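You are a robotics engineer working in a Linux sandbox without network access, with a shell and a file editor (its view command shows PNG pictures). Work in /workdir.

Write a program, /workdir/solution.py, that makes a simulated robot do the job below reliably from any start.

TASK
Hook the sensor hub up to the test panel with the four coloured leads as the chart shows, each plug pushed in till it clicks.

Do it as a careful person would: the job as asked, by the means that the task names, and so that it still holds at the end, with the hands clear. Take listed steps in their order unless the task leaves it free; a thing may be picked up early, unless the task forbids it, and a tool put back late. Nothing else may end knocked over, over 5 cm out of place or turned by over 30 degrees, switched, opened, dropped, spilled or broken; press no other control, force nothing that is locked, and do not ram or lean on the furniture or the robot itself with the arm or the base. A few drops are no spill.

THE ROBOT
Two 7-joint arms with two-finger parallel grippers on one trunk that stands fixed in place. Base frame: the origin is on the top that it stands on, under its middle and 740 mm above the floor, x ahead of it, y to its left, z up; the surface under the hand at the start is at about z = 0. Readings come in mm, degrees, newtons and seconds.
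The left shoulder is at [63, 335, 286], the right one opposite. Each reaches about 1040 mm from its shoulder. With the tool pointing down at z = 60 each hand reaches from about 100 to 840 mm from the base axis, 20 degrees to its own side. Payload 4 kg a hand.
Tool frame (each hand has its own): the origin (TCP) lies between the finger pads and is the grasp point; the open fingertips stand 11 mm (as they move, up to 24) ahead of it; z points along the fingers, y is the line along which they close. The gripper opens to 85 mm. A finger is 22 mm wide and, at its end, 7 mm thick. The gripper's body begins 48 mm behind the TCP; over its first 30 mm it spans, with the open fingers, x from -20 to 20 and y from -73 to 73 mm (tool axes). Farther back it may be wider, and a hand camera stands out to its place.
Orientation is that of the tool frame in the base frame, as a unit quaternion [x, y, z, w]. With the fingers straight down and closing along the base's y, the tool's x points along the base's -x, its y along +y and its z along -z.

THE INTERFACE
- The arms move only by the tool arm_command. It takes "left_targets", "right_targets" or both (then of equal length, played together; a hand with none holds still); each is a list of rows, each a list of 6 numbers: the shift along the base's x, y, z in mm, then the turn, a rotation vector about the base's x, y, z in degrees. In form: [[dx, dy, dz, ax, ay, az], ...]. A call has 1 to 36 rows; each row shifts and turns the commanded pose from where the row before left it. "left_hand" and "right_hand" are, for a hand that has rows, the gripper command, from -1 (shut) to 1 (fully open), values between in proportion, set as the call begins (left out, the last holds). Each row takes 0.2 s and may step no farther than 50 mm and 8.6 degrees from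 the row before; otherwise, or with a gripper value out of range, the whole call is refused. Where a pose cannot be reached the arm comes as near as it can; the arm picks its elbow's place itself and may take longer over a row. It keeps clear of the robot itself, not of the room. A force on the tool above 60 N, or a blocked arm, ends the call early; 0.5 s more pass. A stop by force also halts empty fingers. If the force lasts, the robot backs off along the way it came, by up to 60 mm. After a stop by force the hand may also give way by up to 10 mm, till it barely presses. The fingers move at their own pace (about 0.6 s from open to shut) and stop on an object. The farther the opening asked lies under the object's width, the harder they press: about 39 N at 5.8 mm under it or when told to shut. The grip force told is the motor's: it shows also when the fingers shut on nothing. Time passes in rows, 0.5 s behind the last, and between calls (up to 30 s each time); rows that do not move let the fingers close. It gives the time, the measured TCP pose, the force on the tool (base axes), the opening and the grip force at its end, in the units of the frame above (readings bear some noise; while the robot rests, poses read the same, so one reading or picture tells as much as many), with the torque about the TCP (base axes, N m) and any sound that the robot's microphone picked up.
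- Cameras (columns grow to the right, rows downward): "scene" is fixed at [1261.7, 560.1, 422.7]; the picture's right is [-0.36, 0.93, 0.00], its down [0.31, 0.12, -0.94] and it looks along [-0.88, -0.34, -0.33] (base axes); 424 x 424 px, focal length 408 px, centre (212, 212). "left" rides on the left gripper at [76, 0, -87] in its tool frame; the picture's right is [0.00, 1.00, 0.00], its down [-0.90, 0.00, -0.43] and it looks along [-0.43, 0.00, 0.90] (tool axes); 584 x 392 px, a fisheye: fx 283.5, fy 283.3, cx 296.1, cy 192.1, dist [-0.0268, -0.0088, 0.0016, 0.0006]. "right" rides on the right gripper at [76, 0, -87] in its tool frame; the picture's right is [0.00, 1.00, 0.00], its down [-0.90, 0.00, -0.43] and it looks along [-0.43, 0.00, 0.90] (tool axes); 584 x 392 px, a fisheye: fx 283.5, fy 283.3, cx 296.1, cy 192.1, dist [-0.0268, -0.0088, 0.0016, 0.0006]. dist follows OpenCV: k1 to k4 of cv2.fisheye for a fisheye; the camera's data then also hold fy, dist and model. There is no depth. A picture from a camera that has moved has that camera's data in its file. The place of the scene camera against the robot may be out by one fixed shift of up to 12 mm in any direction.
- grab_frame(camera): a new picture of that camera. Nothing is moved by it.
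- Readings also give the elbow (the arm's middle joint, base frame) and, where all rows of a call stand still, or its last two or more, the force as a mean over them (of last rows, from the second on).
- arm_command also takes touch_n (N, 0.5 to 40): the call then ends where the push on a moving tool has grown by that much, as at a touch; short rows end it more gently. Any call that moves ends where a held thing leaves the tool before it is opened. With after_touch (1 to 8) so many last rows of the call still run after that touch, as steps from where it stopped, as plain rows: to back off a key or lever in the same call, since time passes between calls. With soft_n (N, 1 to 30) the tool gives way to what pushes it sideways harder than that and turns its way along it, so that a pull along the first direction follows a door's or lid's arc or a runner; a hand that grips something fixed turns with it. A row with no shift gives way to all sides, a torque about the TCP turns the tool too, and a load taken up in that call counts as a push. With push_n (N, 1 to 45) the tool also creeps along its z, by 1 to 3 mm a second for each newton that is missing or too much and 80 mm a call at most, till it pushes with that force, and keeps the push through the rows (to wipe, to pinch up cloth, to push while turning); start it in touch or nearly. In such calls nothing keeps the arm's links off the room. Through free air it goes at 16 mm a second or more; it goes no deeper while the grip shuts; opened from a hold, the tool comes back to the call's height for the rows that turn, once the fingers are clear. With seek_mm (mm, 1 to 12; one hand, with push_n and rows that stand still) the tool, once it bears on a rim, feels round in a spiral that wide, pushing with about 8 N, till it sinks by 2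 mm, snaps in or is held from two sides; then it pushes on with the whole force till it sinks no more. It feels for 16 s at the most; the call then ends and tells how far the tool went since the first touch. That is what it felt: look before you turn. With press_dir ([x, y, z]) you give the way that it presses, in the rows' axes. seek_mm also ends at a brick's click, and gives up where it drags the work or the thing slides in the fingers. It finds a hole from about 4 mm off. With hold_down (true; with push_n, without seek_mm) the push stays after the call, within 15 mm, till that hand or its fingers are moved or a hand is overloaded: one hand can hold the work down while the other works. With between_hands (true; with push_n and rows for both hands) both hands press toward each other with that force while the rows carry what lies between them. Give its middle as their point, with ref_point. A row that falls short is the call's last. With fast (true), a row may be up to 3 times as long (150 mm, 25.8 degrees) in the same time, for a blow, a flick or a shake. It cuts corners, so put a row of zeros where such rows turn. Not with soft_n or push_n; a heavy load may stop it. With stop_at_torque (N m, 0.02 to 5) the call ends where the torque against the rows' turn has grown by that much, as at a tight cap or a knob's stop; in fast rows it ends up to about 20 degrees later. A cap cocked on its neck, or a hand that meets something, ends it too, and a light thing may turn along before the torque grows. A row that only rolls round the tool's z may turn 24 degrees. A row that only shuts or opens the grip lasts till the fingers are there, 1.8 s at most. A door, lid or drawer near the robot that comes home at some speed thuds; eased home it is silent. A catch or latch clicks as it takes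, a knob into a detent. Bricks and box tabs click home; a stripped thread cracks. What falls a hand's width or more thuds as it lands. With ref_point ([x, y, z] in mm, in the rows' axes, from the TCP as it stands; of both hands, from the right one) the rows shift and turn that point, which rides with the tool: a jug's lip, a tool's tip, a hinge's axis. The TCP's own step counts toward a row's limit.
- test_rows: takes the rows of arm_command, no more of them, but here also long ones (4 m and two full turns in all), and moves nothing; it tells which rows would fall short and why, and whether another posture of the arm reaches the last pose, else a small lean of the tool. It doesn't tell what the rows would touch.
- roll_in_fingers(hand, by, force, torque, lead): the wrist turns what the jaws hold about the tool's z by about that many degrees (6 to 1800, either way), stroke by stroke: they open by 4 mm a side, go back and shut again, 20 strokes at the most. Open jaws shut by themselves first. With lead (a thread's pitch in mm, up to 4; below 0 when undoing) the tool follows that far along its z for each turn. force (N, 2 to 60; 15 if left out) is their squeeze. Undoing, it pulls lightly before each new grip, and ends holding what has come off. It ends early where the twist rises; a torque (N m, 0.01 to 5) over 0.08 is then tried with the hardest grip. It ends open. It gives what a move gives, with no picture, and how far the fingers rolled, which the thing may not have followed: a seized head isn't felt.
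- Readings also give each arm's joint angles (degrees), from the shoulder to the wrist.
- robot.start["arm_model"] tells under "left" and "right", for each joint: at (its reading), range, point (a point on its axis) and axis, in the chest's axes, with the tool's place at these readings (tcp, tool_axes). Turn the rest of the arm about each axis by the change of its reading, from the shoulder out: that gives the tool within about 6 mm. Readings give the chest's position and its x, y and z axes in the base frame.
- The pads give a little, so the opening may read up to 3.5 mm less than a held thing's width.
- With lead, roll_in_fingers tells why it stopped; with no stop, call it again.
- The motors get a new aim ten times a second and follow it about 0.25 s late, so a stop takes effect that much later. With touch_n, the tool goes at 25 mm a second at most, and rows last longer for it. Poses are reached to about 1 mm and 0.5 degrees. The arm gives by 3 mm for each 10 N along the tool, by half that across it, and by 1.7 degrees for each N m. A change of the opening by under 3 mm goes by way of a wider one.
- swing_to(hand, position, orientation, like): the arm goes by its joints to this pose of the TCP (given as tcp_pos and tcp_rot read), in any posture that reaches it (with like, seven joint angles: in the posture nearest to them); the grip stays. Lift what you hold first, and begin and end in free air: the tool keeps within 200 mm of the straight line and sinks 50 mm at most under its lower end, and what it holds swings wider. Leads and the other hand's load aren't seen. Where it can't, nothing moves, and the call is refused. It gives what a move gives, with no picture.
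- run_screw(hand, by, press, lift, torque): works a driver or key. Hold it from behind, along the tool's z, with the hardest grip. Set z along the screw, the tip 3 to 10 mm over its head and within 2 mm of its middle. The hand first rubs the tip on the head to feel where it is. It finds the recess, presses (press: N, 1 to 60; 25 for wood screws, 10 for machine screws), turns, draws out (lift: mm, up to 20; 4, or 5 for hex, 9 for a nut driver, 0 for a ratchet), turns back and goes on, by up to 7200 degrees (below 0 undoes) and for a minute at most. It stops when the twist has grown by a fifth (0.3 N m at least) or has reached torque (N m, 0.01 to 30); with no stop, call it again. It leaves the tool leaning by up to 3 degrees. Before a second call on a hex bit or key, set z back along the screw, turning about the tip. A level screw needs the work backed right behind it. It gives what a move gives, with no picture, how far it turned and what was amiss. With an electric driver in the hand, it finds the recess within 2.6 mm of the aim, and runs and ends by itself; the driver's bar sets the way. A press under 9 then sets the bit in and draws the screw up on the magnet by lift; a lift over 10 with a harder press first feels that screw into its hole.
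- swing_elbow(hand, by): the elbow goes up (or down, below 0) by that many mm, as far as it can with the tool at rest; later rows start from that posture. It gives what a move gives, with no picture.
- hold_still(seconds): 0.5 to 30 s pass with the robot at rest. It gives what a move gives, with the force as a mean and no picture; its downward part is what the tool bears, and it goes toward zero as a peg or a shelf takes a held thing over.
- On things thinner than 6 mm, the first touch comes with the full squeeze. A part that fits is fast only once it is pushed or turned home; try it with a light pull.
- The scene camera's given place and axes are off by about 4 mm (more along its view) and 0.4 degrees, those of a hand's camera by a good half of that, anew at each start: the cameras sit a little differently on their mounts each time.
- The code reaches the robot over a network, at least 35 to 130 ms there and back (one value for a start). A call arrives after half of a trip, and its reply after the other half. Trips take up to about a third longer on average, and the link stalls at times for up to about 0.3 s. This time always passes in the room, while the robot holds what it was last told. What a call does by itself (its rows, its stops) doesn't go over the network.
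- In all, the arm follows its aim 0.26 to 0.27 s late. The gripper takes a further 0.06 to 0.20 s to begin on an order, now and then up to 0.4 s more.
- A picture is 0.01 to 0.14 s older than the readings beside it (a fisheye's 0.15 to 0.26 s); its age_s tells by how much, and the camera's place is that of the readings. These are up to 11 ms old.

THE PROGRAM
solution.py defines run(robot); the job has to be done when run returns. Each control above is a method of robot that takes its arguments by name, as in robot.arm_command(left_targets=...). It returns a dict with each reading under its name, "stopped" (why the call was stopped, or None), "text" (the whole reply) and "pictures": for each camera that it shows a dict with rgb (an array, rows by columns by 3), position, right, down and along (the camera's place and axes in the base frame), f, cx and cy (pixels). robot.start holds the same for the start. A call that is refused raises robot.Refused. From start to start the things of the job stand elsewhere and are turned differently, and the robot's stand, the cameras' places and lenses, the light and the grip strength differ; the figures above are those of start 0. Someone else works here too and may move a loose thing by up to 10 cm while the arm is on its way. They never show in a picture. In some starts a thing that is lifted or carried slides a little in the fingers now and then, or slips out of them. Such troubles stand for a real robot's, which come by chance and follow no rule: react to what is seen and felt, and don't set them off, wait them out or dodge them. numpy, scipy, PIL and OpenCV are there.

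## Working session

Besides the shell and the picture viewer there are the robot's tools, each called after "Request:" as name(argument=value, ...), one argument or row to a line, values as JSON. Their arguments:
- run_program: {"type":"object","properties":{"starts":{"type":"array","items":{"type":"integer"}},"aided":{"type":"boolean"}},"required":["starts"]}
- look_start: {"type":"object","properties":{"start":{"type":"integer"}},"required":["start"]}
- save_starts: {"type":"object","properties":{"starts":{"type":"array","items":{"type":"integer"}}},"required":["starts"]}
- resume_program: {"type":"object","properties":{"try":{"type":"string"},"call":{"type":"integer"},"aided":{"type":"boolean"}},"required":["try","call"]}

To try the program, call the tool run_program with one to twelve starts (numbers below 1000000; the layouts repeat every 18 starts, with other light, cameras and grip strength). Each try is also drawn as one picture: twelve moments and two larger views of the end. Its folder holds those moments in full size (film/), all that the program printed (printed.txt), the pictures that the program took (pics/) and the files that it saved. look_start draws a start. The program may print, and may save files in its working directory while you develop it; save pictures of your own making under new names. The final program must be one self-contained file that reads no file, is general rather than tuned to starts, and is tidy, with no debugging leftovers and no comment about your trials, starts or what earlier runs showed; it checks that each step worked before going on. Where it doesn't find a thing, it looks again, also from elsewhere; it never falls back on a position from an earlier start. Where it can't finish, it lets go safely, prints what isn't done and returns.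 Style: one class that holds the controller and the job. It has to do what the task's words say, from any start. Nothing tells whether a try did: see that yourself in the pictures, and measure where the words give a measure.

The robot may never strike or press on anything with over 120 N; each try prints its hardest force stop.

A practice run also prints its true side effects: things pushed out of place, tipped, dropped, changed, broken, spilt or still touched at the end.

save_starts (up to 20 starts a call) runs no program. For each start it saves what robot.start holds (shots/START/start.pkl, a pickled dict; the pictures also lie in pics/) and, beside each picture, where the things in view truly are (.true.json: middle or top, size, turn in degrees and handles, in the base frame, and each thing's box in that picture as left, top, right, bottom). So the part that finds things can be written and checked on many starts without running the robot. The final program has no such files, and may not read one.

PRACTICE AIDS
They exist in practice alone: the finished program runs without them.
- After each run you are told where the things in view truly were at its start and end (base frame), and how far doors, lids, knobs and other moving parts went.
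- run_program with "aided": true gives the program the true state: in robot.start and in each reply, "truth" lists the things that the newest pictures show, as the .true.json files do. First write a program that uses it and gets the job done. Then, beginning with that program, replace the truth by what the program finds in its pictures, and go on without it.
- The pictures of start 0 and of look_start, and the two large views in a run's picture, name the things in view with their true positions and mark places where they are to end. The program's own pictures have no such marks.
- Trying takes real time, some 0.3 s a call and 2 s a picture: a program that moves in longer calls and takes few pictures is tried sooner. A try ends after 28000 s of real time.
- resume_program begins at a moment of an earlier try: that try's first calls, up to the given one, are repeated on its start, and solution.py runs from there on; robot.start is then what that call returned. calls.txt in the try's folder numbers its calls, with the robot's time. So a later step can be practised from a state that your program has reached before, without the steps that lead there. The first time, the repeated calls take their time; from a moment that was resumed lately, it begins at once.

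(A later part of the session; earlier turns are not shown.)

```bash
cd /workdir; ls; ls src dev; wc -l src/* dev/*; cat src/00_head.py
```

```text
__pycache__
dev
pics
runs
shots
solution.py
src
start0
v
dev:
build.sh
col.py
explib.py
fake.py
geo.py
m.py
meas.py
mont.py
t2.py
t_cal.py
t_coarse.py
truths.py

src:
00_head.py
10_motion.py
20_camera.py
30_boxes.py
40_chart.py
50_leads.py
  131 src/00_head.py
  228 src/10_motion.py
  105 src/20_camera.py
  104 src/30_boxes.py
   55 src/40_chart.py
  107 src/50_leads.py
    3 dev/build.sh
   28 dev/col.py
   33 dev/explib.py
   40 dev/fake.py
   43 dev/geo.py
   11 dev/m.py
   24 dev/meas.py
    8 dev/mont.py
   13 dev/t2.py
   26 dev/t_cal.py
   12 dev/t_coarse.py
   20 dev/truths.py
  991 total
"""Hook the sensor hub up to the test panel with the four coloured leads, as the chart shows.

Units are mm, degrees and newtons, in the base frame. A hand's pose is the array
[x, y, z, heading, pitch, roll]: with pitch and roll at zero the fingers point straight down and
the tool's -x, along which a held plug points, has that heading. Headings are not wrapped, so they
also tell how far the wrist is wound.
"""
import itertools

import cv2
import numpy as np
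from scipy import ndimage, optimize, sparse
from scipy.sparse import csgraph
from scipy.spatial import cKDTree
from scipy.spatial.transform import Rotation

HANDS = ("left", "right")
UP = np.array([0.0, 0.0, 1.0])
HUES = {"yellow": (39, 72), "orange": (8, 38), "green": (85, 165), "purple": (250, 320)}
PANEL_HUE = (180, 232)

# The boxes: each has a row of four sockets in its face, with a label over each.
BOX_LENGTH, BOX_DEPTH, BOX_HEIGHT = 192.0, 64.0, 88.0
SOCKET_Z, SOCKET_OFFSETS = 52.0, 45.0 * np.array([-1.5, -0.5, 0.5, 1.5])
RING_RADIUS, HOLE_RADIUS, RING_HEIGHT = 10.5, 6.0, 1.0
LABEL_RISE, LABEL_SIZE = 24.5, (18.0, 16.0)
CHART_HEIGHT, CHART_LEAN, CHART_MIDDLE = 265.0, 30.0, 190.0

# A plug, along its axis from where the coloured body meets the collar.
PLUG_RADIUS, CABLE_RADIUS = 8.0, 2.5
PLUG_STATIONS = np.array([-42.0, -35.1, -35.0, -27.0, -20.5, 0.0])
PLUG_RADII = np.array([2.5, 2.5, 3.6, 4.4, 8.0, 8.0])
COLLAR_END, NOSE_END = 15.5, 26.0

# The arm and its hand.
WRIST_BACK, UPPER_ARM, FOREARM = 310.0, 421.0, 314.0
FINGER_TIP = 23.5
CAMERA_PLACE = np.array([76.0, 0.0, -87.0])
CAMERA_AXES = np.array([[0.0, 1.0, 0.0], [-0.903, 0.0, -0.43], [-0.43, 0.0, 0.903]])
FULL_OPENING = 85.0
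HIGH, CARRY = 335.0, 92.0


def unit(heading):
    """Level unit vector(s) with that heading."""
    angle = np.radians(heading)
    return np.stack([np.cos(angle), np.sin(angle), np.zeros_like(angle)], -1)


def heading_of(vector):
    return np.degrees(np.arctan2(vector[..., 1], vector[..., 0]))


def nearest_turn(angle, to=0.0):
    """The angle, plus the whole turns that bring it nearest to another."""
    return to + (angle - to + 180.0) % 360.0 - 180.0


def length(vector):
    return np.linalg.norm(vector, axis=-1)


def tool_axes(pose):
    """Matrix whose columns are the tool's axes at the pose(s)."""
    angles = np.asarray(pose, float)[..., 3:] * [1, -1, 1]
    turn = Rotation.from_euler("ZYX", angles.reshape(-1, 3), degrees=True).as_matrix()
    return (turn * [-1, 1, -1]).reshape(angles.shape[:-1] + (3, 3))


def project(picture, points):
    """Pixels at which a picture shows the points."""
    local = (np.asarray(points, float) - picture["position"]) @ picture["axes"].T
    off = np.hypot(local[..., 0], local[..., 1]) + 1e-9
    if picture.get("model") == "fisheye":
        angle = np.arctan2(off, local[..., 2])
        scale = angle * np.polyval([*picture["dist"][::-1], 1.0], angle ** 2) / off
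    else:
        scale = 1.0 / np.maximum(local[..., 2], 1e-3)
    focal = [picture["f"], picture.get("fy", picture["f"])]
    return local[..., :2] * scale[..., None] * focal + [picture["cx"], picture["cy"]]


def rays(picture, pixels):
    """Unit directions in which a hand camera sees the pixels."""
    flat = (np.asarray(pixels, float) - [picture["cx"], picture["cy"]]) / [picture["f"], picture["fy"]]
    bent = length(flat)[..., None] + 1e-9
    angle = bent
    for _ in range(6):
        angle = bent / np.polyval([*picture["dist"][::-1], 1.0], np.minimum(angle, 1.4) ** 2)
    return np.concatenate([np.sin(angle) * flat / bent, np.cos(angle)], -1) @ picture["axes"]


def at_height(picture, pixels, z):
    """Points at height z that lie behind the pixels."""
    way = rays(picture, pixels)
    return picture["position"] + way * (z - picture["position"][2]) / np.minimum(way[..., 2:], -1e-3)


def sample(picture, layer, points, outside=0.0):
    """Values that a layer of the picture has at the points."""
    pixels = project(picture, points)
    values = ndimage.map_coordinates(layer, [pixels[..., 1].ravel(), pixels[..., 0].ravel()], order=1, cval=outside)
    return values.reshape(pixels.shape[:-1])


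def sheet(middle, right, down, width, height, step):
    """Grid of points on a rectangle, rows by columns by 3."""
    across = np.arange(-(width // (2 * step)), width // (2 * step) + 1) * step
    along = np.arange(-(height // (2 * step)), height // (2 * step) + 1) * step
    return middle + across[None, :, None] * right + along[:, None, None] * down


def gap_to_block(points, low, high):
    """Distance from an axis-aligned block, below zero inside it."""
    out = np.maximum(np.subtract(low, points), np.subtract(points, high))
    return length(np.maximum(out, 0)) + np.minimum(out.max(-1), 0)


def gap_to_rod(points, start, end, radius):
    """Distance from a rod with round ends."""
    axis = np.subtract(end, start)
    share = np.clip((points - start) @ axis / (axis @ axis), 0, 1)
    return length(points - start - share[..., None] * axis) - radius


def gap_to_post(points, foot, radius, height):
    """Distance from an upright cylinder."""
    side, top = length(points[..., :2] - foot[:2]) - radius, points[..., 2] - height
    return np.hypot(np.maximum(side, 0), np.maximum(top, 0)) + np.minimum(np.maximum(side, top), 0)
```

```bash
cd /workdir; cat src/10_motion.py
```

```text
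class HookUp:
    """The controller and the job."""

    def __init__(self, robot):
        self.robot = robot
        self.now = robot.start
        chest = np.array(self.now["chest position"], float)
        self.shoulder, self.wrist_sense = {}, {}
        for hand in HANDS:
            model = self.now["arm_model"][hand]
            self.shoulder[hand] = chest + [*model["point"][0][:2], 0.0]
            self.wrist_sense[hand] = -np.sign(np.dot(model["axis"][6], model["tool_axes"][2]))
        self.opening = dict.fromkeys(HANDS, FULL_OPENING)
        self.finger_views = {hand: [] for hand in HANDS}
        self.camera_shift = {hand: np.zeros(3) for hand in HANDS}
        self.boxes = []        # middle of the socket row, and the heading in which a plug goes in
        self.sockets = []      # box, place in its row, the colour it takes, and whether that is in
        self.leads = {}        # per colour: its loose plugs and the points of its cable
        self.failures = []     # colour and place of each grasp that came to nothing

    # ---------------------------------------------------------------- the arms

    def pose(self, hand):
        """The measured pose, its heading wound as far as the last joint is."""
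        axes = Rotation.from_quat(self.now[hand + "_tcp_rot"]).as_matrix()
        angles = Rotation.from_matrix(axes * [-1, 1, -1]).as_euler("ZYX", degrees=True) * [1, -1, 1]
        pose = np.r_[self.now[hand + "_tcp_pos"], angles]
        wound = 180.0 + self.wrist_sense[hand] * self.now[hand + "_joint angles"][6]
        pose[3] = nearest_turn(pose[3], heading_of(self.wrist(hand, pose)) + wound)
        return pose

    def wrist(self, hand, poses):
        """Where the wrist is at the pose(s), from the shoulder."""
        return poses[..., :3] - WRIST_BACK * tool_axes(poses)[..., 2] - self.shoulder[hand]

    def reach_margin(self, hand, poses, elbow_share=0.6):
        """How far the pose(s) lie within what the arm's length and its wrist allow with the elbow up."""
        wrist, axes = self.wrist(hand, poses), tool_axes(poses)
        span, bearing = length(wrist), heading_of(wrist)
        bend = np.arccos(np.clip((FOREARM ** 2 + span ** 2 - UPPER_ARM ** 2) / (2 * FOREARM * span), -1, 1))
        slope = (np.arcsin(wrist[..., 2] / span) - bend)[..., None]
        forearm = np.cos(slope) * unit(bearing) + np.sin(slope) * UP
        under = np.sin(slope) * unit(bearing) - np.cos(slope) * UP
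        hinge = np.cross(forearm, axes[..., 2])
        wound = nearest_turn(np.degrees(np.arctan2(-(hinge * axes[..., 0]).sum(-1), (hinge * axes[..., 1]).sum(-1))),
                             poses[..., 3] - bearing)
        elbow_help = np.degrees(np.arctan(elbow_share * np.tan(np.minimum(bend, 1.3))))
        return np.min([UPPER_ARM + FOREARM - 15 - span, length(wrist[..., :2]) - 265, 2 * (140 - abs(bearing)),
                       2 * (170 + elbow_help - abs(wound - 180)), 300 * ((under * axes[..., 2]).sum(-1) - 0.12),
                       300 * ((forearm * axes[..., 2]).sum(-1) + 0.36)], 0)

    def windings(self, hand, pose):
        """The pose with each winding of the wrist that the arm can take up, the nearest first."""
        middle = nearest_turn(pose[3], heading_of(self.wrist(hand, pose)) + 180)
        poses = [np.r_[pose[:3], middle + turn, pose[4:]] for turn in (0, -360, 360)]
        present = self.pose(hand)[3]
        return sorted((p for p in poses if self.reach_margin(hand, p) > 0), key=lambda p: abs(p[3] - present))

    @staticmethod
    def hand_balls(opening):
        """Balls [x, y, z, radius] in the tool frame that cover the hand."""
        pad, knuckle = opening / 2, 52.0 + 0.25 * min(opening, 50.0)
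        tip = FINGER_TIP - max(opening - 30.0, 0.0) ** 2 / 240
        half = [(pad + 3.5, tip - 3.5, 3.5), (pad + 5, tip - 15, 5), (pad + 7, tip - 30, 6)]
        balls = [(x, side * y, z, r) for y, z, r in half for x in (-7.5, 7.5) for side in (-1, 1)]
        link = np.linspace((pad + 21, tip - 49.5), (knuckle, -69), 5)
        balls += [(x, side * y, z, 8) for y, z in link for x in (-9, 9) for side in (-1, 1)]
        balls += [(0, 0, -55, 22), (0, 0, -90, 40), (0, -35, -80, 22), (0, 35, -80, 22), (-45, 0, -85, 24),
                  (-45, 0, -110, 24), (82, 0, -98, 25), (45, -22, -160, 32), (45, 22, -160, 32)]
        balls += [(0, 0, z, 46) for z in range(-130, -311, -45)]
        return np.array(balls, float)

    def box_frame(self, box, points):
        """Points as (to the right, out of the face, height), seen from before the box."""
        offset = points - box["middle"] * [1, 1, 0]
        return offset @ np.array([unit(box["heading"] - 90), -unit(box["heading"]), UP]).T

    def gap_to_fixtures(self, points):
        """Distance from the boxes and from the robot's trunk and arm bases."""
        origin = np.zeros(3)
        gaps = [gap_to_post(points, origin, 51, 88), gap_to_block(points, (-112, -32, 86), (82, 32, 125)),
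                gap_to_rod(points, np.array([0.0, 0, 110]), (-190, 0, 810), 18)]
        for foot in self.shoulder.values():
            gaps += [gap_to_post(points, foot, 52, 200), gap_to_rod(points, foot - 30 * UP, foot + 10 * UP, 90)]
        for box in self.boxes:
            gaps.append(gap_to_block(self.box_frame(box, points), (-BOX_LENGTH / 2, -BOX_DEPTH, -50),
                                     (BOX_LENGTH / 2, RING_HEIGHT, BOX_HEIGHT)))
        return np.min(gaps, 0)

    def gap_to_chart(self, points):
        """Distance from the room behind the boxes, anywhere in which the chart may stand."""
        if not self.boxes:
            return points[..., 2] - CHART_HEIGHT
        right, out, height = np.moveaxis(self.box_frame(self.bench(), points), -1, 0)
        return np.max([out + 70 + 0.3 * height, height - CHART_HEIGHT - 10, abs(right) - 420], 0)

    def bench(self):
        """The boxes taken as one."""
        return {"middle": np.mean([box["middle"] for box in self.boxes], 0),
                "heading": float(heading_of(sum(unit(box["heading"]) for box in self.boxes)))}

    def clearance(self, hand, poses, opening=None, other_arm=True):
        """Least distance of the hand at each pose from all that stands on the table."""
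        balls = self.hand_balls(self.opening[hand] if opening is None else opening)
        points = poses[..., None, :3] + balls[:, :3] @ np.swapaxes(tool_axes(poses), -1, -2)
        gaps = [self.gap_to_fixtures(points), self.gap_to_chart(points)]
        for socket in self.sockets:
            if socket["filled"]:
                mouth, way = self.mouth(socket)
                gaps.append(gap_to_rod(points, mouth, mouth - 50 * way, PLUG_RADIUS))
        if other_arm:
            other = HANDS[hand == "left"]
            pose = self.pose(other)
            joints = [self.shoulder[other], np.array(self.now[other + "_elbow"]),
                      self.shoulder[other] + self.wrist(other, pose), pose[:3]]
            gaps += [gap_to_rod(points, a, b, r) for a, b, r in zip(joints, joints[1:], (60, 60, 100))]
        return (np.min(gaps, 0) - balls[:, 3]).min(-1)

    def mouth(self, socket):
        """The middle of a socket's ring, and the way in."""
        box = self.boxes[socket["box"]]
        way = unit(box["heading"])
        return box["middle"] + SOCKET_OFFSETS[socket["place"]] * unit(box["heading"] - 90) - RING_HEIGHT * way, way

    @staticmethod
    def between(waypoints, stride=40.0, turn=8.0):
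        """Poses along the waypoints, a row apart, with short rows at each leg's ends."""
        poses = [waypoints[0]]
        for start, end in zip(waypoints, waypoints[1:]):
            rows = max(length(end[:3] - start[:3]) / stride, abs(end[3:] - start[3:]).sum() / turn)
            if rows > 1e-3:
                shares = np.ones(int(np.ceil(rows)))
                if rows > 1:
                    shares = np.r_[0.4, shares, 0.4]
                poses += list(start + np.outer(np.cumsum(shares) / shares.sum(), end - start))
        return np.array(poses)

    @staticmethod
    def rows_along(poses):
        turns = Rotation.from_matrix(tool_axes(poses))
        return np.c_[np.diff(poses[:, :3], axis=0), (turns[1:] * turns[:-1].inv()).as_rotvec(degrees=True)].tolist()

    def command(self, hand, rows, opening=None, **options):
        if opening is not None:
            self.opening[hand] = opening
            options[hand + "_hand"] = 2 * opening / FULL_OPENING - 1
        self.now = self.robot.arm_command(**{hand + "_targets": rows}, **options)
        return self.now

    def grip(self, hand, opening):
        """Set the fingers, and tell the opening that they come to."""
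        return self.command(hand, [[0.0] * 6] * 3, opening)[hand + "_opening"]

    def move(self, hand, *waypoints, stride=40.0, opening=None, **options):
        """Go straight from waypoint to waypoint; false if the arm was stopped."""
        poses = self.between([self.pose(hand), *waypoints], stride)
        rows = self.rows_along(poses) if len(poses) > 1 else []
        for first in range(0, len(rows), 36):
            if self.command(hand, rows[first:first + 36], opening, **options)["stopped"]:
                return False
        return True

    def arrived(self, hand, pose, tolerance=8.0):
        off = self.pose(hand) - pose
        return length(off[:3]) < tolerance and abs(off[3:]).max() < tolerance / 2

    def can_follow(self, hand, waypoints):
        """Ask the robot whether the arm gets along the waypoints from where it is."""
        poses = [self.pose(hand)]
        for end in waypoints:
            count = int(abs(end[3] - poses[-1][3]) // 90) + 1
            poses += list(np.linspace(poses[-1], end, count + 1)[1:])
        try:
            reply = self.robot.test_rows(**{hand + "_targets": self.rows_along(np.array(poses))})
        except self.robot.Refused:
            return False
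        return hand + " hand would fall short" not in reply

    def route(self, hand, goal, start=None, lowest=110.0, other_arm=True):
        """Waypoints of a clear way to the goal: up, across (round the shoulder if need be) and down."""
        start = self.pose(hand) if start is None else start
        top, foot = max(start[2], goal[2], lowest), self.shoulder[hand] * [1, 1, 0]
        if length(goal[:2] - start[:2]) < 15 and abs(goal[3] - start[3]) < 15:
            top = max(start[2], goal[2])
        ends = np.array([start, goal])
        bearings, radii = heading_of(ends[:, :3] - foot), length(ends[:, :2] - foot[:2])
        needed = min(15.0, self.clearance(hand, ends, other_arm=other_arm).min() - 2)
        slack = min(0.0, self.reach_margin(hand, start) - 2)
        for height in [top] + [h for h in (170.0, 240.0, HIGH, HIGH + 50) if h > top]:
            for legs, bulge in ((1, 0), (4, 0), (4, 80), (4, -80), (4, 160)):
                shares = np.linspace(0, 1, legs + 1)
                across = np.linspace(start, goal, legs + 1)
                radius = np.interp(shares, (0, 1), radii) + bulge * np.sin(np.pi * shares)
                across[:, :3] = foot + radius[:, None] * unit(np.interp(shares, (0, 1), bearings))
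                across[:, 2] = height
                for waypoints in ([*across[1:-1], goal], [*across[:-1], goal], [*across[1:], goal], [*across, goal]):
                    poses = self.between([start, *waypoints], 20.0)
                    away = np.minimum(length(poses[:, :2] - start[:2]), length(poses[:, :2] - goal[:2])) > 15
                    if (poses[away, 2] >= min(lowest, height) - 1).all() and self.reach_margin(hand, poses).min() > slack \
                            and self.clearance(hand, poses, other_arm=other_arm).min() > needed:
                        return waypoints
        return None

    def travel(self, hand, goal, opening=None):
        """Take the empty hand to the goal, with the other one out of the way."""
        self.park(HANDS[hand == "left"])
        return self.follow_route(hand, goal, opening)

    def follow_route(self, hand, goal, opening=None):
        waypoints = self.route(hand, goal)
        if waypoints is None or not self.can_follow(hand, waypoints):
            return False
        return self.move(hand, *waypoints, opening=opening) and self.arrived(hand, goal)

    def parking_place(self, hand):
        return self.shoulder[hand] * [1, 1, 0] + 400 * unit(70.0 * np.sign(self.shoulder[hand][1])) + (HIGH + 25) * UP

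    def parked(self, hand):
        return length(self.now[hand + "_tcp_pos"] - self.parking_place(hand)) < 30

    def park(self, hand):
        """Take a hand up and out to its own side."""
        if self.parked(hand):
            return True
        present, goal = self.pose(hand), np.r_[self.parking_place(hand), 0, 0, 0]
        goal[3] = heading_of(self.wrist(hand, goal)) + np.clip(present[3] - heading_of(self.wrist(hand, present)), 30, 330)
        return self.follow_route(hand, goal)
```

```bash
cd /workdir; cat src/20_camera.py src/30_boxes.py
```

```text
    # ---------------------------------------------------------------- pictures

    @staticmethod
    def develop(picture):
        """A picture with square axes, the colour cast taken out, and the layers used to find things."""
        picture = dict(picture, position=np.array(picture["position"], float))
        left, _, right = np.linalg.svd(np.array([picture["right"], picture["down"], picture["along"]], float))
        picture["axes"] = left @ right
        rgb = picture["rgb"].astype(np.float32) / 255
        top, low = rgb.max(-1), rgb.min(-1)
        plain = (top > 0.25) & (top < 0.97) & (top - low < 0.38 * top)
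        grey = np.median(rgb[plain] / rgb[plain].mean(-1, keepdims=True), 0) if plain.any() else 1.0
        rgb = (rgb / grey).astype(np.float32)
        picture["grey"] = rgb.mean(-1)
        picture["chroma"] = rgb.max(-1) - rgb.min(-1)
        picture["hue"], picture["saturation"], _ = cv2.split(cv2.cvtColor(cv2.GaussianBlur(rgb, (0, 0), 0.6), cv2.COLOR_RGB2HSV))
        return picture

    @staticmethod
    def coloured(picture, hues, saturation=0.3, chroma=0.1):
        return ((picture["hue"] > hues[0]) & (picture["hue"] < hues[1]) & (picture["saturation"] > saturation)
                & (picture["chroma"] > chroma))

    def calibrate(self, hand, picture):
        """Find how the camera sits on its mount, from where its pictures show the open fingertips."""
        self.finger_views[hand].append(np.sqrt(picture["grey"]))
        shade = np.mean(self.finger_views[hand], 0)
        pose, pad = self.pose(hand), self.now[hand + "_opening"] / 2
        corners = np.array([(11, pad + 7, 3), (11, pad + 7, 11), (11, pad, 11), (-11, pad, 11), (-11, pad, -16)])
        edges = np.array([np.linspace(a, b, 12)[1:-1] for a, b in zip(corners, corners[1:])])
        edges = pose[:3] + np.array([edges * [1, -1, 1], edges[:, ::-1]]) @ tool_axes(pose).T
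        ways = np.gradient(project(picture, edges), axis=-2)
        outward = ways[..., ::-1] * [1, -1] / length(ways)[..., None]

        def contrast(shifts):
            pixels = project(picture, edges - (shifts @ picture["axes"])[..., None, None, None, :])
            beside = [ndimage.map_coordinates(shade, np.moveaxis(pixels + side * outward, -1, 0)[::-1], order=1)
                      for side in (1.0, -1.0)]
            return (beside[0] - beside[1]).mean((-1, -2, -3))

        shifts = np.array(list(itertools.product(np.arange(-8, 8.1, 0.8), repeat=3)))
        best = shifts[contrast(shifts).argmax()]
        for step in (0.25, 0.08):
            shifts = best + step * np.array(list(itertools.product(range(-4, 5), repeat=3)))
            best = shifts[contrast(shifts).argmax()]
        self.camera_shift[hand] = best

    def from_hand(self, hand, picture):
        """A hand camera's picture, with the camera's true place."""
        picture = self.develop(picture)
        if self.now[hand + "_opening"] > FULL_OPENING - 1 and len(self.finger_views[hand]) < 6:
            self.calibrate(hand, picture)
        picture["position"] += self.camera_shift[hand] @ picture["axes"]
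        return picture

    def photograph(self, hand):
        """A picture from the hand's camera, once the arm is at rest."""
        self.now = self.robot.hold_still(seconds=0.5)
        return self.from_hand(hand, self.robot.grab_frame(camera=hand)["pictures"][hand])

    def viewpoints(self, points, facing, places, hands=HANDS):
        """Hands and poses that put a camera at one of the places with the points in view, the best first."""
        sight = points[None] - places[:, None]
        distance = length(sight)
        lines = points[None, :, None] - sight[:, :, None] * np.linspace(0.08, 0.9, 22)[:, None]
        sharpness = np.maximum(-sight @ facing / distance, 0) ** 0.5 / distance * (self.gap_to_fixtures(lines).min(-1) > 0)
        options = []
        for hand in hands:
            present = self.pose(hand)
            for heading, pitch in itertools.product(np.arange(0.0, 360.0, 15.0), (0.0, 20.0, 35.0)):
                poses = np.c_[places, np.tile([heading, pitch, 0], (len(places), 1))]
                axes = tool_axes(poses[0])
                poses[:, :3] -= axes @ CAMERA_PLACE
                poses[:, 3] = nearest_turn(heading, heading_of(self.wrist(hand, poses)) + 180)
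                local = sight @ axes @ CAMERA_AXES.T
                off_axis = np.arctan2(length(local[..., :2]), local[..., 2])
                row = off_axis * local[..., 1] / (length(local[..., :2]) + 1e-9)
                seen = (off_axis < 0.95) & (row > -0.62) & (row < 0.08) & (sharpness > 0)
                effort = (length(poses[:, :3] - present[:3]) / 4000 + abs(poses[:, 3] - present[3]) / 1200
                          + pitch / 300 + 0.25 * self.parked(hand))
                worth = np.log(np.where(seen, sharpness, 1e-8)).mean(1) - effort
                usable = self.reach_margin(hand, poses, elbow_share=0.0) > 20
                options += [(w, hand, pose) for w, pose in zip(worth[usable], poses[usable])]
        for _, hand, pose in sorted(options, key=lambda option: -option[0])[:300]:
            if self.clearance(hand, pose, FULL_OPENING, other_arm=False) > 25:
                yield hand, pose

    def views(self, points, facing, places, count=3, skip=0):
        """Pictures of the points, each from another of the places, for as long as more are asked for."""
        used = []
        for hand, pose in self.viewpoints(points, facing, places):
            if len(used) >= skip + count + 4 or count == 0:
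                return
            if all(length(pose[:3] - earlier[:3]) > 50 for earlier in used):
                used.append(pose)
                if len(used) > skip and self.travel(hand, pose, FULL_OPENING):
                    count -= 1
                    yield self.photograph(hand)

    @staticmethod
    def lattice(box, rights, outs, heights):
        """Points before a box, by their places to the right, out of its face and over the table."""
        grid = np.array(list(itertools.product(rights, outs, heights)), float)
        return box["middle"] * [1, 1, 0] + grid @ np.array([unit(box["heading"] - 90), -unit(box["heading"]), UP])

    # ---------------------------------------------------------------- the boxes

    def spot_panel(self, pictures):
        """Middle and long direction of the footprint that is blue in all the pictures, or None."""
        step = 4.0
        ground = sheet(np.array([400.0, 0, 0]), unit(0.0), unit(90.0), 1200, 1800, step)
        votes, counts = np.zeros(ground.shape[:2]), np.zeros(ground.shape[:2])
        for picture in pictures:
            blue = cv2.morphologyEx(self.coloured(picture, PANEL_HUE, 0.19, 0.04).astype(np.uint8), cv2.MORPH_OPEN, np.ones((3, 3)))
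            layer = np.where(picture["grey"] < 0.13, np.nan, 0.0).astype(np.float32)
            for outline in cv2.findContours(blue, cv2.RETR_EXTERNAL, cv2.CHAIN_APPROX_SIMPLE)[0]:
                cv2.fillConvexPoly(layer, cv2.convexHull(outline), 1.0)
            for z in (8.0, 44.0, 80.0):
                seen = sample(picture, layer, ground + z * UP, np.nan)
                votes += np.nan_to_num(seen)
                counts += np.isfinite(seen)
        evidence = ((votes - 3 * (counts - votes)) / (3 * len(pictures))).astype(np.float32)
        offsets = sheet(np.zeros(3), unit(0.0), unit(90.0), 220, 220, step)
        best = (0.25, None)
        for heading in np.arange(0.0, 180.0, 3.0):
            inside = (abs(offsets @ unit(heading)) < BOX_LENGTH / 2 + 4) & (abs(offsets @ unit(heading + 90)) < BOX_DEPTH / 2 + 4)
            fit = cv2.filter2D(evidence, -1, (inside / inside.sum()).astype(np.float32))
            if fit.max() > best[0]:
                best = (fit.max(), (ground[np.unravel_index(fit.argmax(), fit.shape)], heading))
        return best[1]

    @staticmethod
    def face_pattern(right, up):
        """How bright a box's face is, by the distance from the middle of the nearest socket."""
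        def within(distance):
            return np.clip(0.5 - distance / 1.5, 0, 1)
        radius = np.hypot(right, up)
        label = within(abs(right) - LABEL_SIZE[0] / 2) * within(abs(up - LABEL_RISE) - LABEL_SIZE[1] / 2)
        sign = within(abs(right) - 4) * within(abs(up - LABEL_RISE) - 5.5)
        return (label - 0.45 * sign + 0.5 * within(radius - RING_RADIUS) * within(HOLE_RADIUS - radius)).astype(np.float32)

    def face_match(self, picture, box, spread=0.0):
        """How well the picture shows a face at the box's place, for each shift along it of up to spread."""
        step, rise = 1.5, 10.0
        flat = sheet(rise * UP, unit(0.0), -UP, 180, 51, step)
        right = flat[..., 0] - SOCKET_OFFSETS[abs(flat[..., :1] - SOCKET_OFFSETS).argmin(-1)]
        points = sheet(box["middle"] + rise * UP, unit(box["heading"] - 90), -UP, 180 + 2 * spread, 51, step)
        fit = cv2.matchTemplate(sample(picture, picture["grey"], points), self.face_pattern(right, flat[..., 2]),
                                cv2.TM_CCOEFF_NORMED)[0]
        return (np.arange(len(fit)) - (len(fit) - 1) / 2) * step, fit

    @staticmethod
    def shifted(box, right, out, turn):
        return {"middle": box["middle"] + right * unit(box["heading"] - 90) - out * unit(box["heading"]),
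                "heading": box["heading"] + turn}

    def find_face(self, picture, guess, rights, out, turn):
        """The best-fitting face within those ranges of the guess, and how well it fits."""
        best = (-1.0, guess)
        for right in np.arange(rights[0] + 30, rights[1], 60.0):
            for change in itertools.product(np.arange(-out, out + 1, 3.0), np.arange(-turn, turn + 1, 3.0)):
                box = self.shifted(guess, right, *change)
                shifts, fit = self.face_match(picture, box, 33.0)
                if fit.max() > best[0]:
                    best = (fit.max(), self.shifted(box, shifts[fit.argmax()], 0, 0))
        result = optimize.minimize(lambda x: -self.face_match(picture, self.shifted(best[1], *x))[1][0], np.zeros(3),
                                   method="Nelder-Mead", options={"initial_simplex": np.r_[[np.zeros(3)], np.eye(3)], "xatol": 0.03})
        return -result.fun, self.shifted(best[1], *result.x)

    def locate_boxes(self):
        """Find the blue panel from above, then its face and the hub's beside it."""
        scene = self.develop(self.now["pictures"]["scene"])
        pictures = [scene] + [self.from_hand(hand, self.now["pictures"][hand]) for hand in HANDS]
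        footprint = self.spot_panel(pictures)
        for place in ((400, 250), (400, -250), (620, 350), (620, -350), (250, 0)):
            if footprint is None:
                places = np.array([(*place, HIGH + 100.0)])
                pictures += self.views(places * [1, 1, 0], UP, places, 1)
                footprint = self.spot_panel([scene, pictures[-1]])
        if footprint is None:
            raise RuntimeError("the test panel is nowhere to be seen")
        middle, along = footprint
        for heading in sorted((along - 90, along + 90), key=lambda h: (scene["position"] - middle) @ unit(h)):
            guess = {"middle": middle - BOX_DEPTH / 2 * unit(heading) + SOCKET_Z * UP, "heading": heading}
            places = self.lattice(guess, range(-240, 241, 60), (220, 270, 320), (410,))
            for picture in self.views(self.lattice(guess, range(-330, 331, 110), (3,), (65,)), -unit(heading), places):
                fit, panel = self.find_face(picture, guess, (-60, 60), 27, 9)
                hubs = [self.find_face(picture, panel, rights, 36, 9) for rights in ((-350, -170), (170, 350))]
                hub_fit, hub = max(hubs, key=lambda found: found[0])
                print(f"faces fit by {fit:.2f} and {hub_fit:.2f}")
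                if min(fit, hub_fit) > 0.55:
                    self.boxes = [hub, panel]
                    return
        raise RuntimeError("the sockets are nowhere to be seen")

    def survey_box(self, index, skip):
        """Measure a box from close by; gives the signs on its labels."""
        box = self.boxes[index]
        places = self.lattice(box, range(-100, 101, 25), (130, 155, 180), (150, 180, 210))
        for picture in self.views(self.lattice(box, (-85, 0, 85), (3,), (40, 88)), -unit(box["heading"]), places, 3, skip):
            fit, found = self.find_face(picture, box, (-30, 30), 12, 3)
            print(f"box {index}: {found['middle'].round(1)}, heading {found['heading']:.1f}, fit {fit:.2f}")
            if fit > 0.8:
                self.boxes[index] = found
                right = unit(found["heading"] - 90)
                return [sample(picture, picture["grey"], sheet(found["middle"] + offset * right + LABEL_RISE * UP, right, -UP, 15, 14, 0.25))
                        for offset in SOCKET_OFFSETS]
        raise RuntimeError("a box's sockets can't be made out")
```

```bash
cd /workdir; cat src/40_chart.py src/50_leads.py; cat dev/geo.py dev/fake.py dev/build.sh dev/m.py
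```

```text
    # ---------------------------------------------------------------- the chart

    def read_chart(self, picture, labels):
        """Per socket, the colour of the chart's line that ends at the sign on its label; None if unsure."""
        bench, step = self.bench(), 0.7
        rising = np.sin(np.radians(CHART_LEAN)) * unit(bench["heading"]) + np.cos(np.radians(CHART_LEAN)) * UP
        points = sheet(self.lattice(bench, (0,), (-CHART_MIDDLE,), (120,))[0], unit(bench["heading"] - 90), -rising, 900, 440, step)
        grey = sample(picture, picture["grey"], points)
        signs = [(label, scale) for label in labels for scale in np.geomspace(1.6, 3.4, 12)]
        signs = [cv2.resize(label, None, fx=0.25 * scale / step, fy=0.25 * scale / step) for label, scale in signs]
        colours, fits = [], []
        for colour in HUES:
            painted = sample(picture, self.lead_pixels(picture, colour).astype(np.float32), points) > 0.5
            patches, count = ndimage.label(painted)
            lines = []
            for patch in range(1, count + 1):
                pixels = np.argwhere(patches == patch)[:, ::-1]
                if len(pixels) * step ** 2 > 600:
                    middle = pixels.mean(0)
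                    _, spread, (along, _) = np.linalg.svd(pixels - middle, full_matrices=False)
                    extent, width = spread * np.sqrt(12 / len(pixels))
                    if extent > 12 * width and len(pixels) > 0.8 * extent * width:
                        lines.append((len(pixels), middle, along * extent))
            if not lines:
                return None
            _, middle, span = max(lines, key=lambda line: line[0])
            for end in (middle - 0.615 * span, middle + 0.615 * span):
                window = cv2.getRectSubPix(grey, (int(68 / step),) * 2, tuple(end))
                fit = [cv2.matchTemplate(window, sign, cv2.TM_CCOEFF_NORMED).max() for sign in signs]
                fits.append(np.reshape(fit, (len(labels), -1)).max(1))
                colours.append(colour)
        fits = np.array(fits)
        sockets, ends = optimize.linear_sum_assignment(-fits.T)
        chart = [colours[end] for end in ends]
        sure = (fits[ends, sockets] > np.maximum(0.65, fits[ends].max(1) - 0.02)).all()
        return chart if sure and len(set(chart[:4])) == len(set(chart[4:])) == 4 else None

    def learn_job(self):
        """Measure the sockets and read off which lead goes into each."""
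        self.locate_boxes()
        for attempt in range(2):
            labels = [label for index in range(2) for label in self.survey_box(index, attempt)]
            bench = self.bench()
            corners = np.r_[self.lattice(bench, (-280, 0, 280), (45 - CHART_MIDDLE,), (45,)),
                            self.lattice(bench, (-280, 0, 280), (-50 - CHART_MIDDLE,), (210,))]
            places = self.lattice(bench, range(-160, 161, 40), (20, 70, 120, 170), (290, 340, 390))
            for picture in self.views(corners, 0.5 * UP - 0.87 * unit(bench["heading"]), places, 3, attempt):
                chart = self.read_chart(picture, labels)
                if chart:
                    self.sockets = [{"box": k // 4, "place": k % 4, "colour": colour, "filled": False}
                                    for k, colour in enumerate(chart)]
                    print("from the left, the hub takes", *chart[:4], "and the panel", *chart[4:])
                    return
        raise RuntimeError("the chart can't be read")

    # ---------------------------------------------------------------- the leads

    def lead_pixels(self, picture, colour):
        return self.coloured(picture, HUES[colour], 0.42 if colour in ("yellow", "orange") else 0.27, 0.08)

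    @staticmethod
    def plug_outline(picture, directions, point, axis):
        """For each ray, how far it is within a plug's coloured part (in pixels), and where along the plug it passes."""
        offset = point - picture["position"]
        stations = np.arange(-44.0, 10.0, 1.0)
        centres = offset + stations[:, None] * axis
        misses = np.sqrt(np.maximum((centres ** 2).sum(-1) - (directions @ centres.T) ** 2, 0))
        inside = (np.interp(stations, PLUG_STATIONS, PLUG_RADII) - misses).max(-1)
        slant = directions @ axis
        sine = np.sqrt(1 - slant ** 2)
        along = (slant * (directions @ offset) - offset @ axis) / sine ** 2
        aside = np.cross(directions, axis) @ offset / sine
        surface = along - np.sqrt(np.maximum(PLUG_RADIUS ** 2 - aside ** 2, 0)) * slant / sine
        return np.minimum(inside, -surface * sine) * picture["f"] / length(offset), along, aside

    def fit_plug(self, picture, colour, place, guesses, stiffness):
        """Fit a plug's outline to the picture. place turns numbers into the plug's point and axis; the best of
        the guesses is refined and held near by the stiffness. Gives the numbers, and the share that matches."""
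        own = self.lead_pixels(picture, colour)
        point, _ = place(guesses[0])
        column, row = project(picture, point).astype(int)
        reach = int(58 * picture["f"] / length(point - picture["position"]))
        window = np.s_[max(row - reach, 0):max(row + reach, 1), max(column - reach, 0):max(column + reach, 1)]
        if own[window].sum() < 12:
            return guesses[0], 0.0
        chroma = (picture["chroma"] * ndimage.binary_dilation(own, iterations=2))[window]
        cover = np.clip(chroma / np.maximum(0.9 * ndimage.maximum_filter(chroma, 5), 0.1), 0, 1)
        hidden = np.any([self.lead_pixels(picture, other)[window] for other in HUES if other != colour], 0)
        usable = ~ndimage.binary_dilation(hidden)
        pixels = np.moveaxis(np.indices(own.shape)[::-1], 0, -1)[window]
        directions, cover = rays(picture, pixels[usable]), cover[usable]

        def near(numbers, every=1):
            _, along, aside = self.plug_outline(picture, directions[::every], *place(numbers))
            return np.flatnonzero((along > -41) & (along < 18) & (abs(aside) < 12)) * every

        def drawn(numbers, chosen):
            return 0.5 + 0.5 * np.tanh(self.plug_outline(picture, directions[chosen], *place(numbers))[0])

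        def match(numbers, every=1):
            chosen = near(numbers, every)
            model = drawn(numbers, chosen)
            return np.minimum(model, cover[chosen]).sum() / (np.maximum(model, cover[chosen]).sum() + 1e-6)

        guess = numbers = max(guesses, key=lambda g: match(g, len(cover) // 1500 + 1))
        for _ in range(2):
            chosen = near(numbers)
            numbers = optimize.least_squares(lambda x: np.r_[drawn(x, chosen) - cover[chosen], (x - guess) * stiffness],
                                             numbers, max_nfev=15, xtol=1e-4).x
        return numbers, match(numbers)

    def see_leads(self, picture):
        """Per colour, the loose plugs that the picture shows on the table and the points of the cable."""
        bench = self.bench()
        open_view = np.ones(picture["grey"].shape, np.uint8)
        for socket in self.sockets:
            if socket["filled"]:
                mouth, way = self.mouth(socket)
                for point in mouth - np.arange(10, 56, 4)[:, None] * way:
                    radius = 11 * picture["f"] / length(point - picture["position"])
                    cv2.circle(open_view, tuple(project(picture, point).astype(int)), int(radius), 0, -1)
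        leads = {}
        for colour in HUES:
            own = self.lead_pixels(picture, colour)
            patches, _ = ndimage.label(own, np.ones((3, 3)))
            own &= (np.bincount(patches.ravel()) >= 14)[patches] & (open_view > 0)
            pixels = np.argwhere(own)[:, ::-1]
            points = at_height(picture, pixels, CABLE_RADIUS + 0.5)
            right, out, _ = self.box_frame(bench, points).T
            sight = points - picture["position"]
            keep = (out > -80) & (out < 520) & (abs(right) < 620) & (length(sight) < -2.4 * sight[:, 2])
            keep &= self.gap_to_fixtures(points) > 0
            own[tuple(pixels[~keep].T[::-1])] = False
            _, cell, size = np.unique(points[keep, :2] // 3, axis=0, return_inverse=True, return_counts=True)
            cable = np.array([np.bincount(cell.ravel(), values) / size for values in points[keep].T]).T
            leads[colour] = {"plugs": self.find_plugs(picture, colour, own), "cable": cable.reshape(-1, 3)}
        return leads

    def find_plugs(self, picture, colour, own):
        """Plugs at the thick places of a lead."""
        crossing = np.any([self.lead_pixels(picture, other) for other in HUES if other != colour], 0)
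        bridged = ndimage.binary_closing(own, np.ones((3, 3)), int(900 / picture["position"][2]) + 1) & ndimage.binary_dilation(crossing)
        depth = cv2.distanceTransform((own | bridged).astype(np.uint8), cv2.DIST_L2, cv2.DIST_MASK_PRECISE)
        pixels = np.argwhere(depth > 1.9)
        points = at_height(picture, pixels[:, ::-1], PLUG_RADIUS)
        widths = (2 * depth[tuple(pixels.T)] - 1) * length(points - picture["position"]) / picture["f"]
        plugs = []
        for _ in range(5):
            if not len(widths) or widths.max() < 11:
                break
            around = length(points - points[widths.argmax()]) < 14
            middle = points[around & (widths > 0.75 * widths.max())].mean(0)
            guesses = [np.r_[(middle + 11 * unit(heading))[:2], heading] for heading in np.arange(0.0, 360.0, 20.0)]
            (x, y, heading), match = self.fit_plug(picture, colour, lambda g: (np.r_[g[:2], PLUG_RADIUS], unit(g[2])), guesses, 0.01)
            point = np.array([x, y, PLUG_RADIUS])
            if match > 0.62 and all(length(point - plug["point"]) > 18 for plug in plugs):
                plugs.append({"colour": colour, "point": point, "heading": heading, "match": match,
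                              "range": length(point - picture["position"])})
            apart = length(points - middle) > 19
            points, widths = points[apart], widths[apart]
        return plugs

import pickle, numpy as np, cv2, json
def ld(s): return pickle.load(open(f'/workdir/shots/{s}/start.pkl','rb'))
def truth(s):
    T={}
    for c in ['scene','left','right']:
        for t in json.load(open(f'/workdir/shots/{s}/pics/000_{c}.true.json'))['things']:
            T[(t['name'],tuple(t['centre']))]=t
    return list(T.values())
def loadpic(p):
    d=json.load(open(p[:-4]+'.json')); d['rgb']=cv2.imread(p)[...,::-1].copy(); return d
def axes(p): 
    R=np.array([p['right'],p['down'],p['along']],float); u,_,v=np.linalg.svd(R); return u@v
def project(p,X):
    X=np.asarray(X,float); c=(X-np.array(p['position']))@axes(p).T
    if p.get('model')=='fisheye':
        r=np.hypot(c[...,0],c[...,1])+1e-9; th=np.arctan2(r,c[...,2]); k=p['dist']; t2=th*th
        td=th*(1+t2*(k[0]+t2*(k[1]+t2*(k[2]+t2*k[3]))))
        return np.stack([p['cx']+p['f']*td*c[...,0]/r,p['cy']+p['fy']*td*c[...,1]/r],-1)
    return np.stack([p['cx']+p['f']*c[...,0]/c[...,2],p['cy']+p['f']*c[...,1]/c[...,2]],-1)
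def ray(p,uv):
    uv=np.asarray(uv,float)
    x=(uv[...,0]-p['cx'])/p['f']; y=(uv[...,1]-p['cy'])/p.get('fy',p['f'])
    if p.get('model')=='fisheye':
        td=np.hypot(x,y)+1e-12; th=td.copy(); k=p['dist']
        for _ in range(10):
            t2=th*th; th=td/(1+t2*(k[0]+t2*(k[1]+t2*(k[2]+t2*k[3]))))
        d=np.stack([np.sin(th)*x/td,np.sin(th)*y/td,np.cos(th)],-1)
    else:
        d=np.stack([x,y,np.ones_like(x)],-1); d/=np.linalg.norm(d,axis=-1,keepdims=True)
    return d@axes(p)
def onz(p,uv,z):
    d=ray(p,uv); o=np.array(p['position']); return o+d*((z-o[2])/d[...,2])[...,None]
def tri(obs):
    A=np.zeros((3,3));b=np.zeros(3)
    for p,uv in obs:
        d=ray(p,uv); M=np.eye(3)-np.outer(d,d); A+=M; b+=M@np.array(p['position'])
    return np.linalg.solve(A,b)
def ortho(p,o,u,v,w,h,res):
    a,b=np.meshgrid(np.arange(w)*res,np.arange(h)*res)
    X=np.array(o,float)+a[...,None]*np.array(u)+b[...,None]*np.array(v)
    m=project(p,X).astype(np.float32)
    return cv2.remap(p['rgb'],m[...,0],m[...,1],cv2.INTER_CUBIC)
def save(n,rgb): cv2.imwrite('/workdir/v/'+n+'.png',np.ascontiguousarray(rgb[...,::-1]))
import sys; sys.path.insert(0,'/workdir')
from solution import *
import geo, copy
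class Fake:
    class Refused(Exception): pass
    def __init__(s,n):
        s.start=geo.ld(n); s.now={k:copy.deepcopy(v) for k,v in s.start.items() if k!='pictures'}; s.h=None
    def arm_command(s,**k):
        for hand in HANDS:
            rows=k.get(hand+'_targets')
            if not rows: continue
            assert len(rows)<=36
            for r in rows:
                assert length(np.array(r[:3]))<=50 and length(np.array(r[3:]))<=8.6,r
                s.h.now=s.now; p0=s.h.pose(hand)
                s.now[hand+'_tcp_pos']=list(np.add(s.now[hand+'_tcp_pos'],r[:3]))
                s.now[hand+'_tcp_rot']=list((Rotation.from_rotvec(r[3:],degrees=True)*Rotation.from_quat(s.now[hand+'_tcp_rot'])).as_quat())
                p=s.h.pose(hand); w=s.h.wrist(hand,p)
                s.now[hand+'_joint angles'][6]=(p[3]-heading_of(w)-180)*s.h.wrist_sense[hand]
                s.now[hand+'_elbow']=list(s.h.shoulder[hand]+w*0.5+[0,0,250])
                s.now['time']+=0.2
        s.now['time']+=0.5; return s.now
    def test_rows(s,**k): return {}
    def hold_still(s,seconds): s.now['time']+=1; return s.now
BOX={'A':[((216.4,245.6),135),((391,421.5),135)],'A2':[((287,175),135),((463,351),135)],'B':[((315.6,-147.7),45),((492,-324),45)],'C':[((490.7,323.9),-45),((313,146),-45)]}
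def kind(n): return {0:'A',6:'A',1:'A2',8:'A2',10:'A2',17:'A2',5:'C',13:'C'}.get(n%18,'B')
def boxes(n): return [{'middle':np.array([*m,52.]),'heading':float(h)} for m,h in BOX[kind(n)]]
def make(n):
    r=Fake(n); h=HookUp(r); r.h=h; return h
if __name__=='__main__':
  import time
  for n in (0,1,2,5,12,29):
    h=make(n); t=time.time(); h.photograph=lambda hand:print('  ',hand,h.pose(hand).round(),round(h.now['time']),end='')
    g=boxes(n)[1]; print(n)
    list(h.views(h.lattice(g, range(-330, 331, 110), (3,), (65,)), -unit(g['heading']),h.lattice(g, range(-240, 241, 60), (220, 270, 320), (410,)),1))
    h.boxes=boxes(n)
    for box in h.boxes: list(h.views(h.lattice(box, (-85, 0, 85), (3,), (40, 88)), -unit(box["heading"]), h.lattice(box, range(-100, 101, 25), (130, 155, 180), (150, 180, 210)),1))
    b=h.bench(); pts=np.r_[h.lattice(b,(-280,0,280),(-135,),(45,)),h.lattice(b,(-280,0,280),(-230,),(210,))]
    list(h.views(pts,-unit(b['heading'])*0.87+0.5*UP,h.lattice(b,range(-160,161,40),(20,70,120,170),(290,340,390)),1))
    print(' cpu',round(time.time()-t))
#!/bin/bash
# build.sh [tail file]
cd /workdir; cat src/[0-8]*.py ${1:-src/90_run.py} > solution.py; python3 -m py_compile solution.py && wc -l solution.py
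import sys,cv2,numpy as np,glob
# usage: m.py out cols scale files...
out,cols,sc=sys.argv[1],int(sys.argv[2]),float(sys.argv[3]); fs=sys.argv[4:]
ims=[]
for f in fs:
    im=cv2.imread(f); im=cv2.resize(im,None,fx=sc,fy=sc,interpolation=cv2.INTER_CUBIC if sc>1 else cv2.INTER_AREA)
    cv2.putText(im,f.split('/')[-1][:-4],(5,15),0,0.5,(0,0,255),1); ims.append(im)
H=max(i.shape[0] for i in ims);W=max(i.shape[1] for i in ims)
o=np.zeros((H*((len(ims)+cols-1)//cols),W*cols,3),np.uint8)
for k,i in enumerate(ims): o[k//cols*H:k//cols*H+i.shape[0],k%cols*W:k%cols*W+i.shape[1]]=i
cv2.imwrite('/workdir/v/'+out+'.png',o)
```

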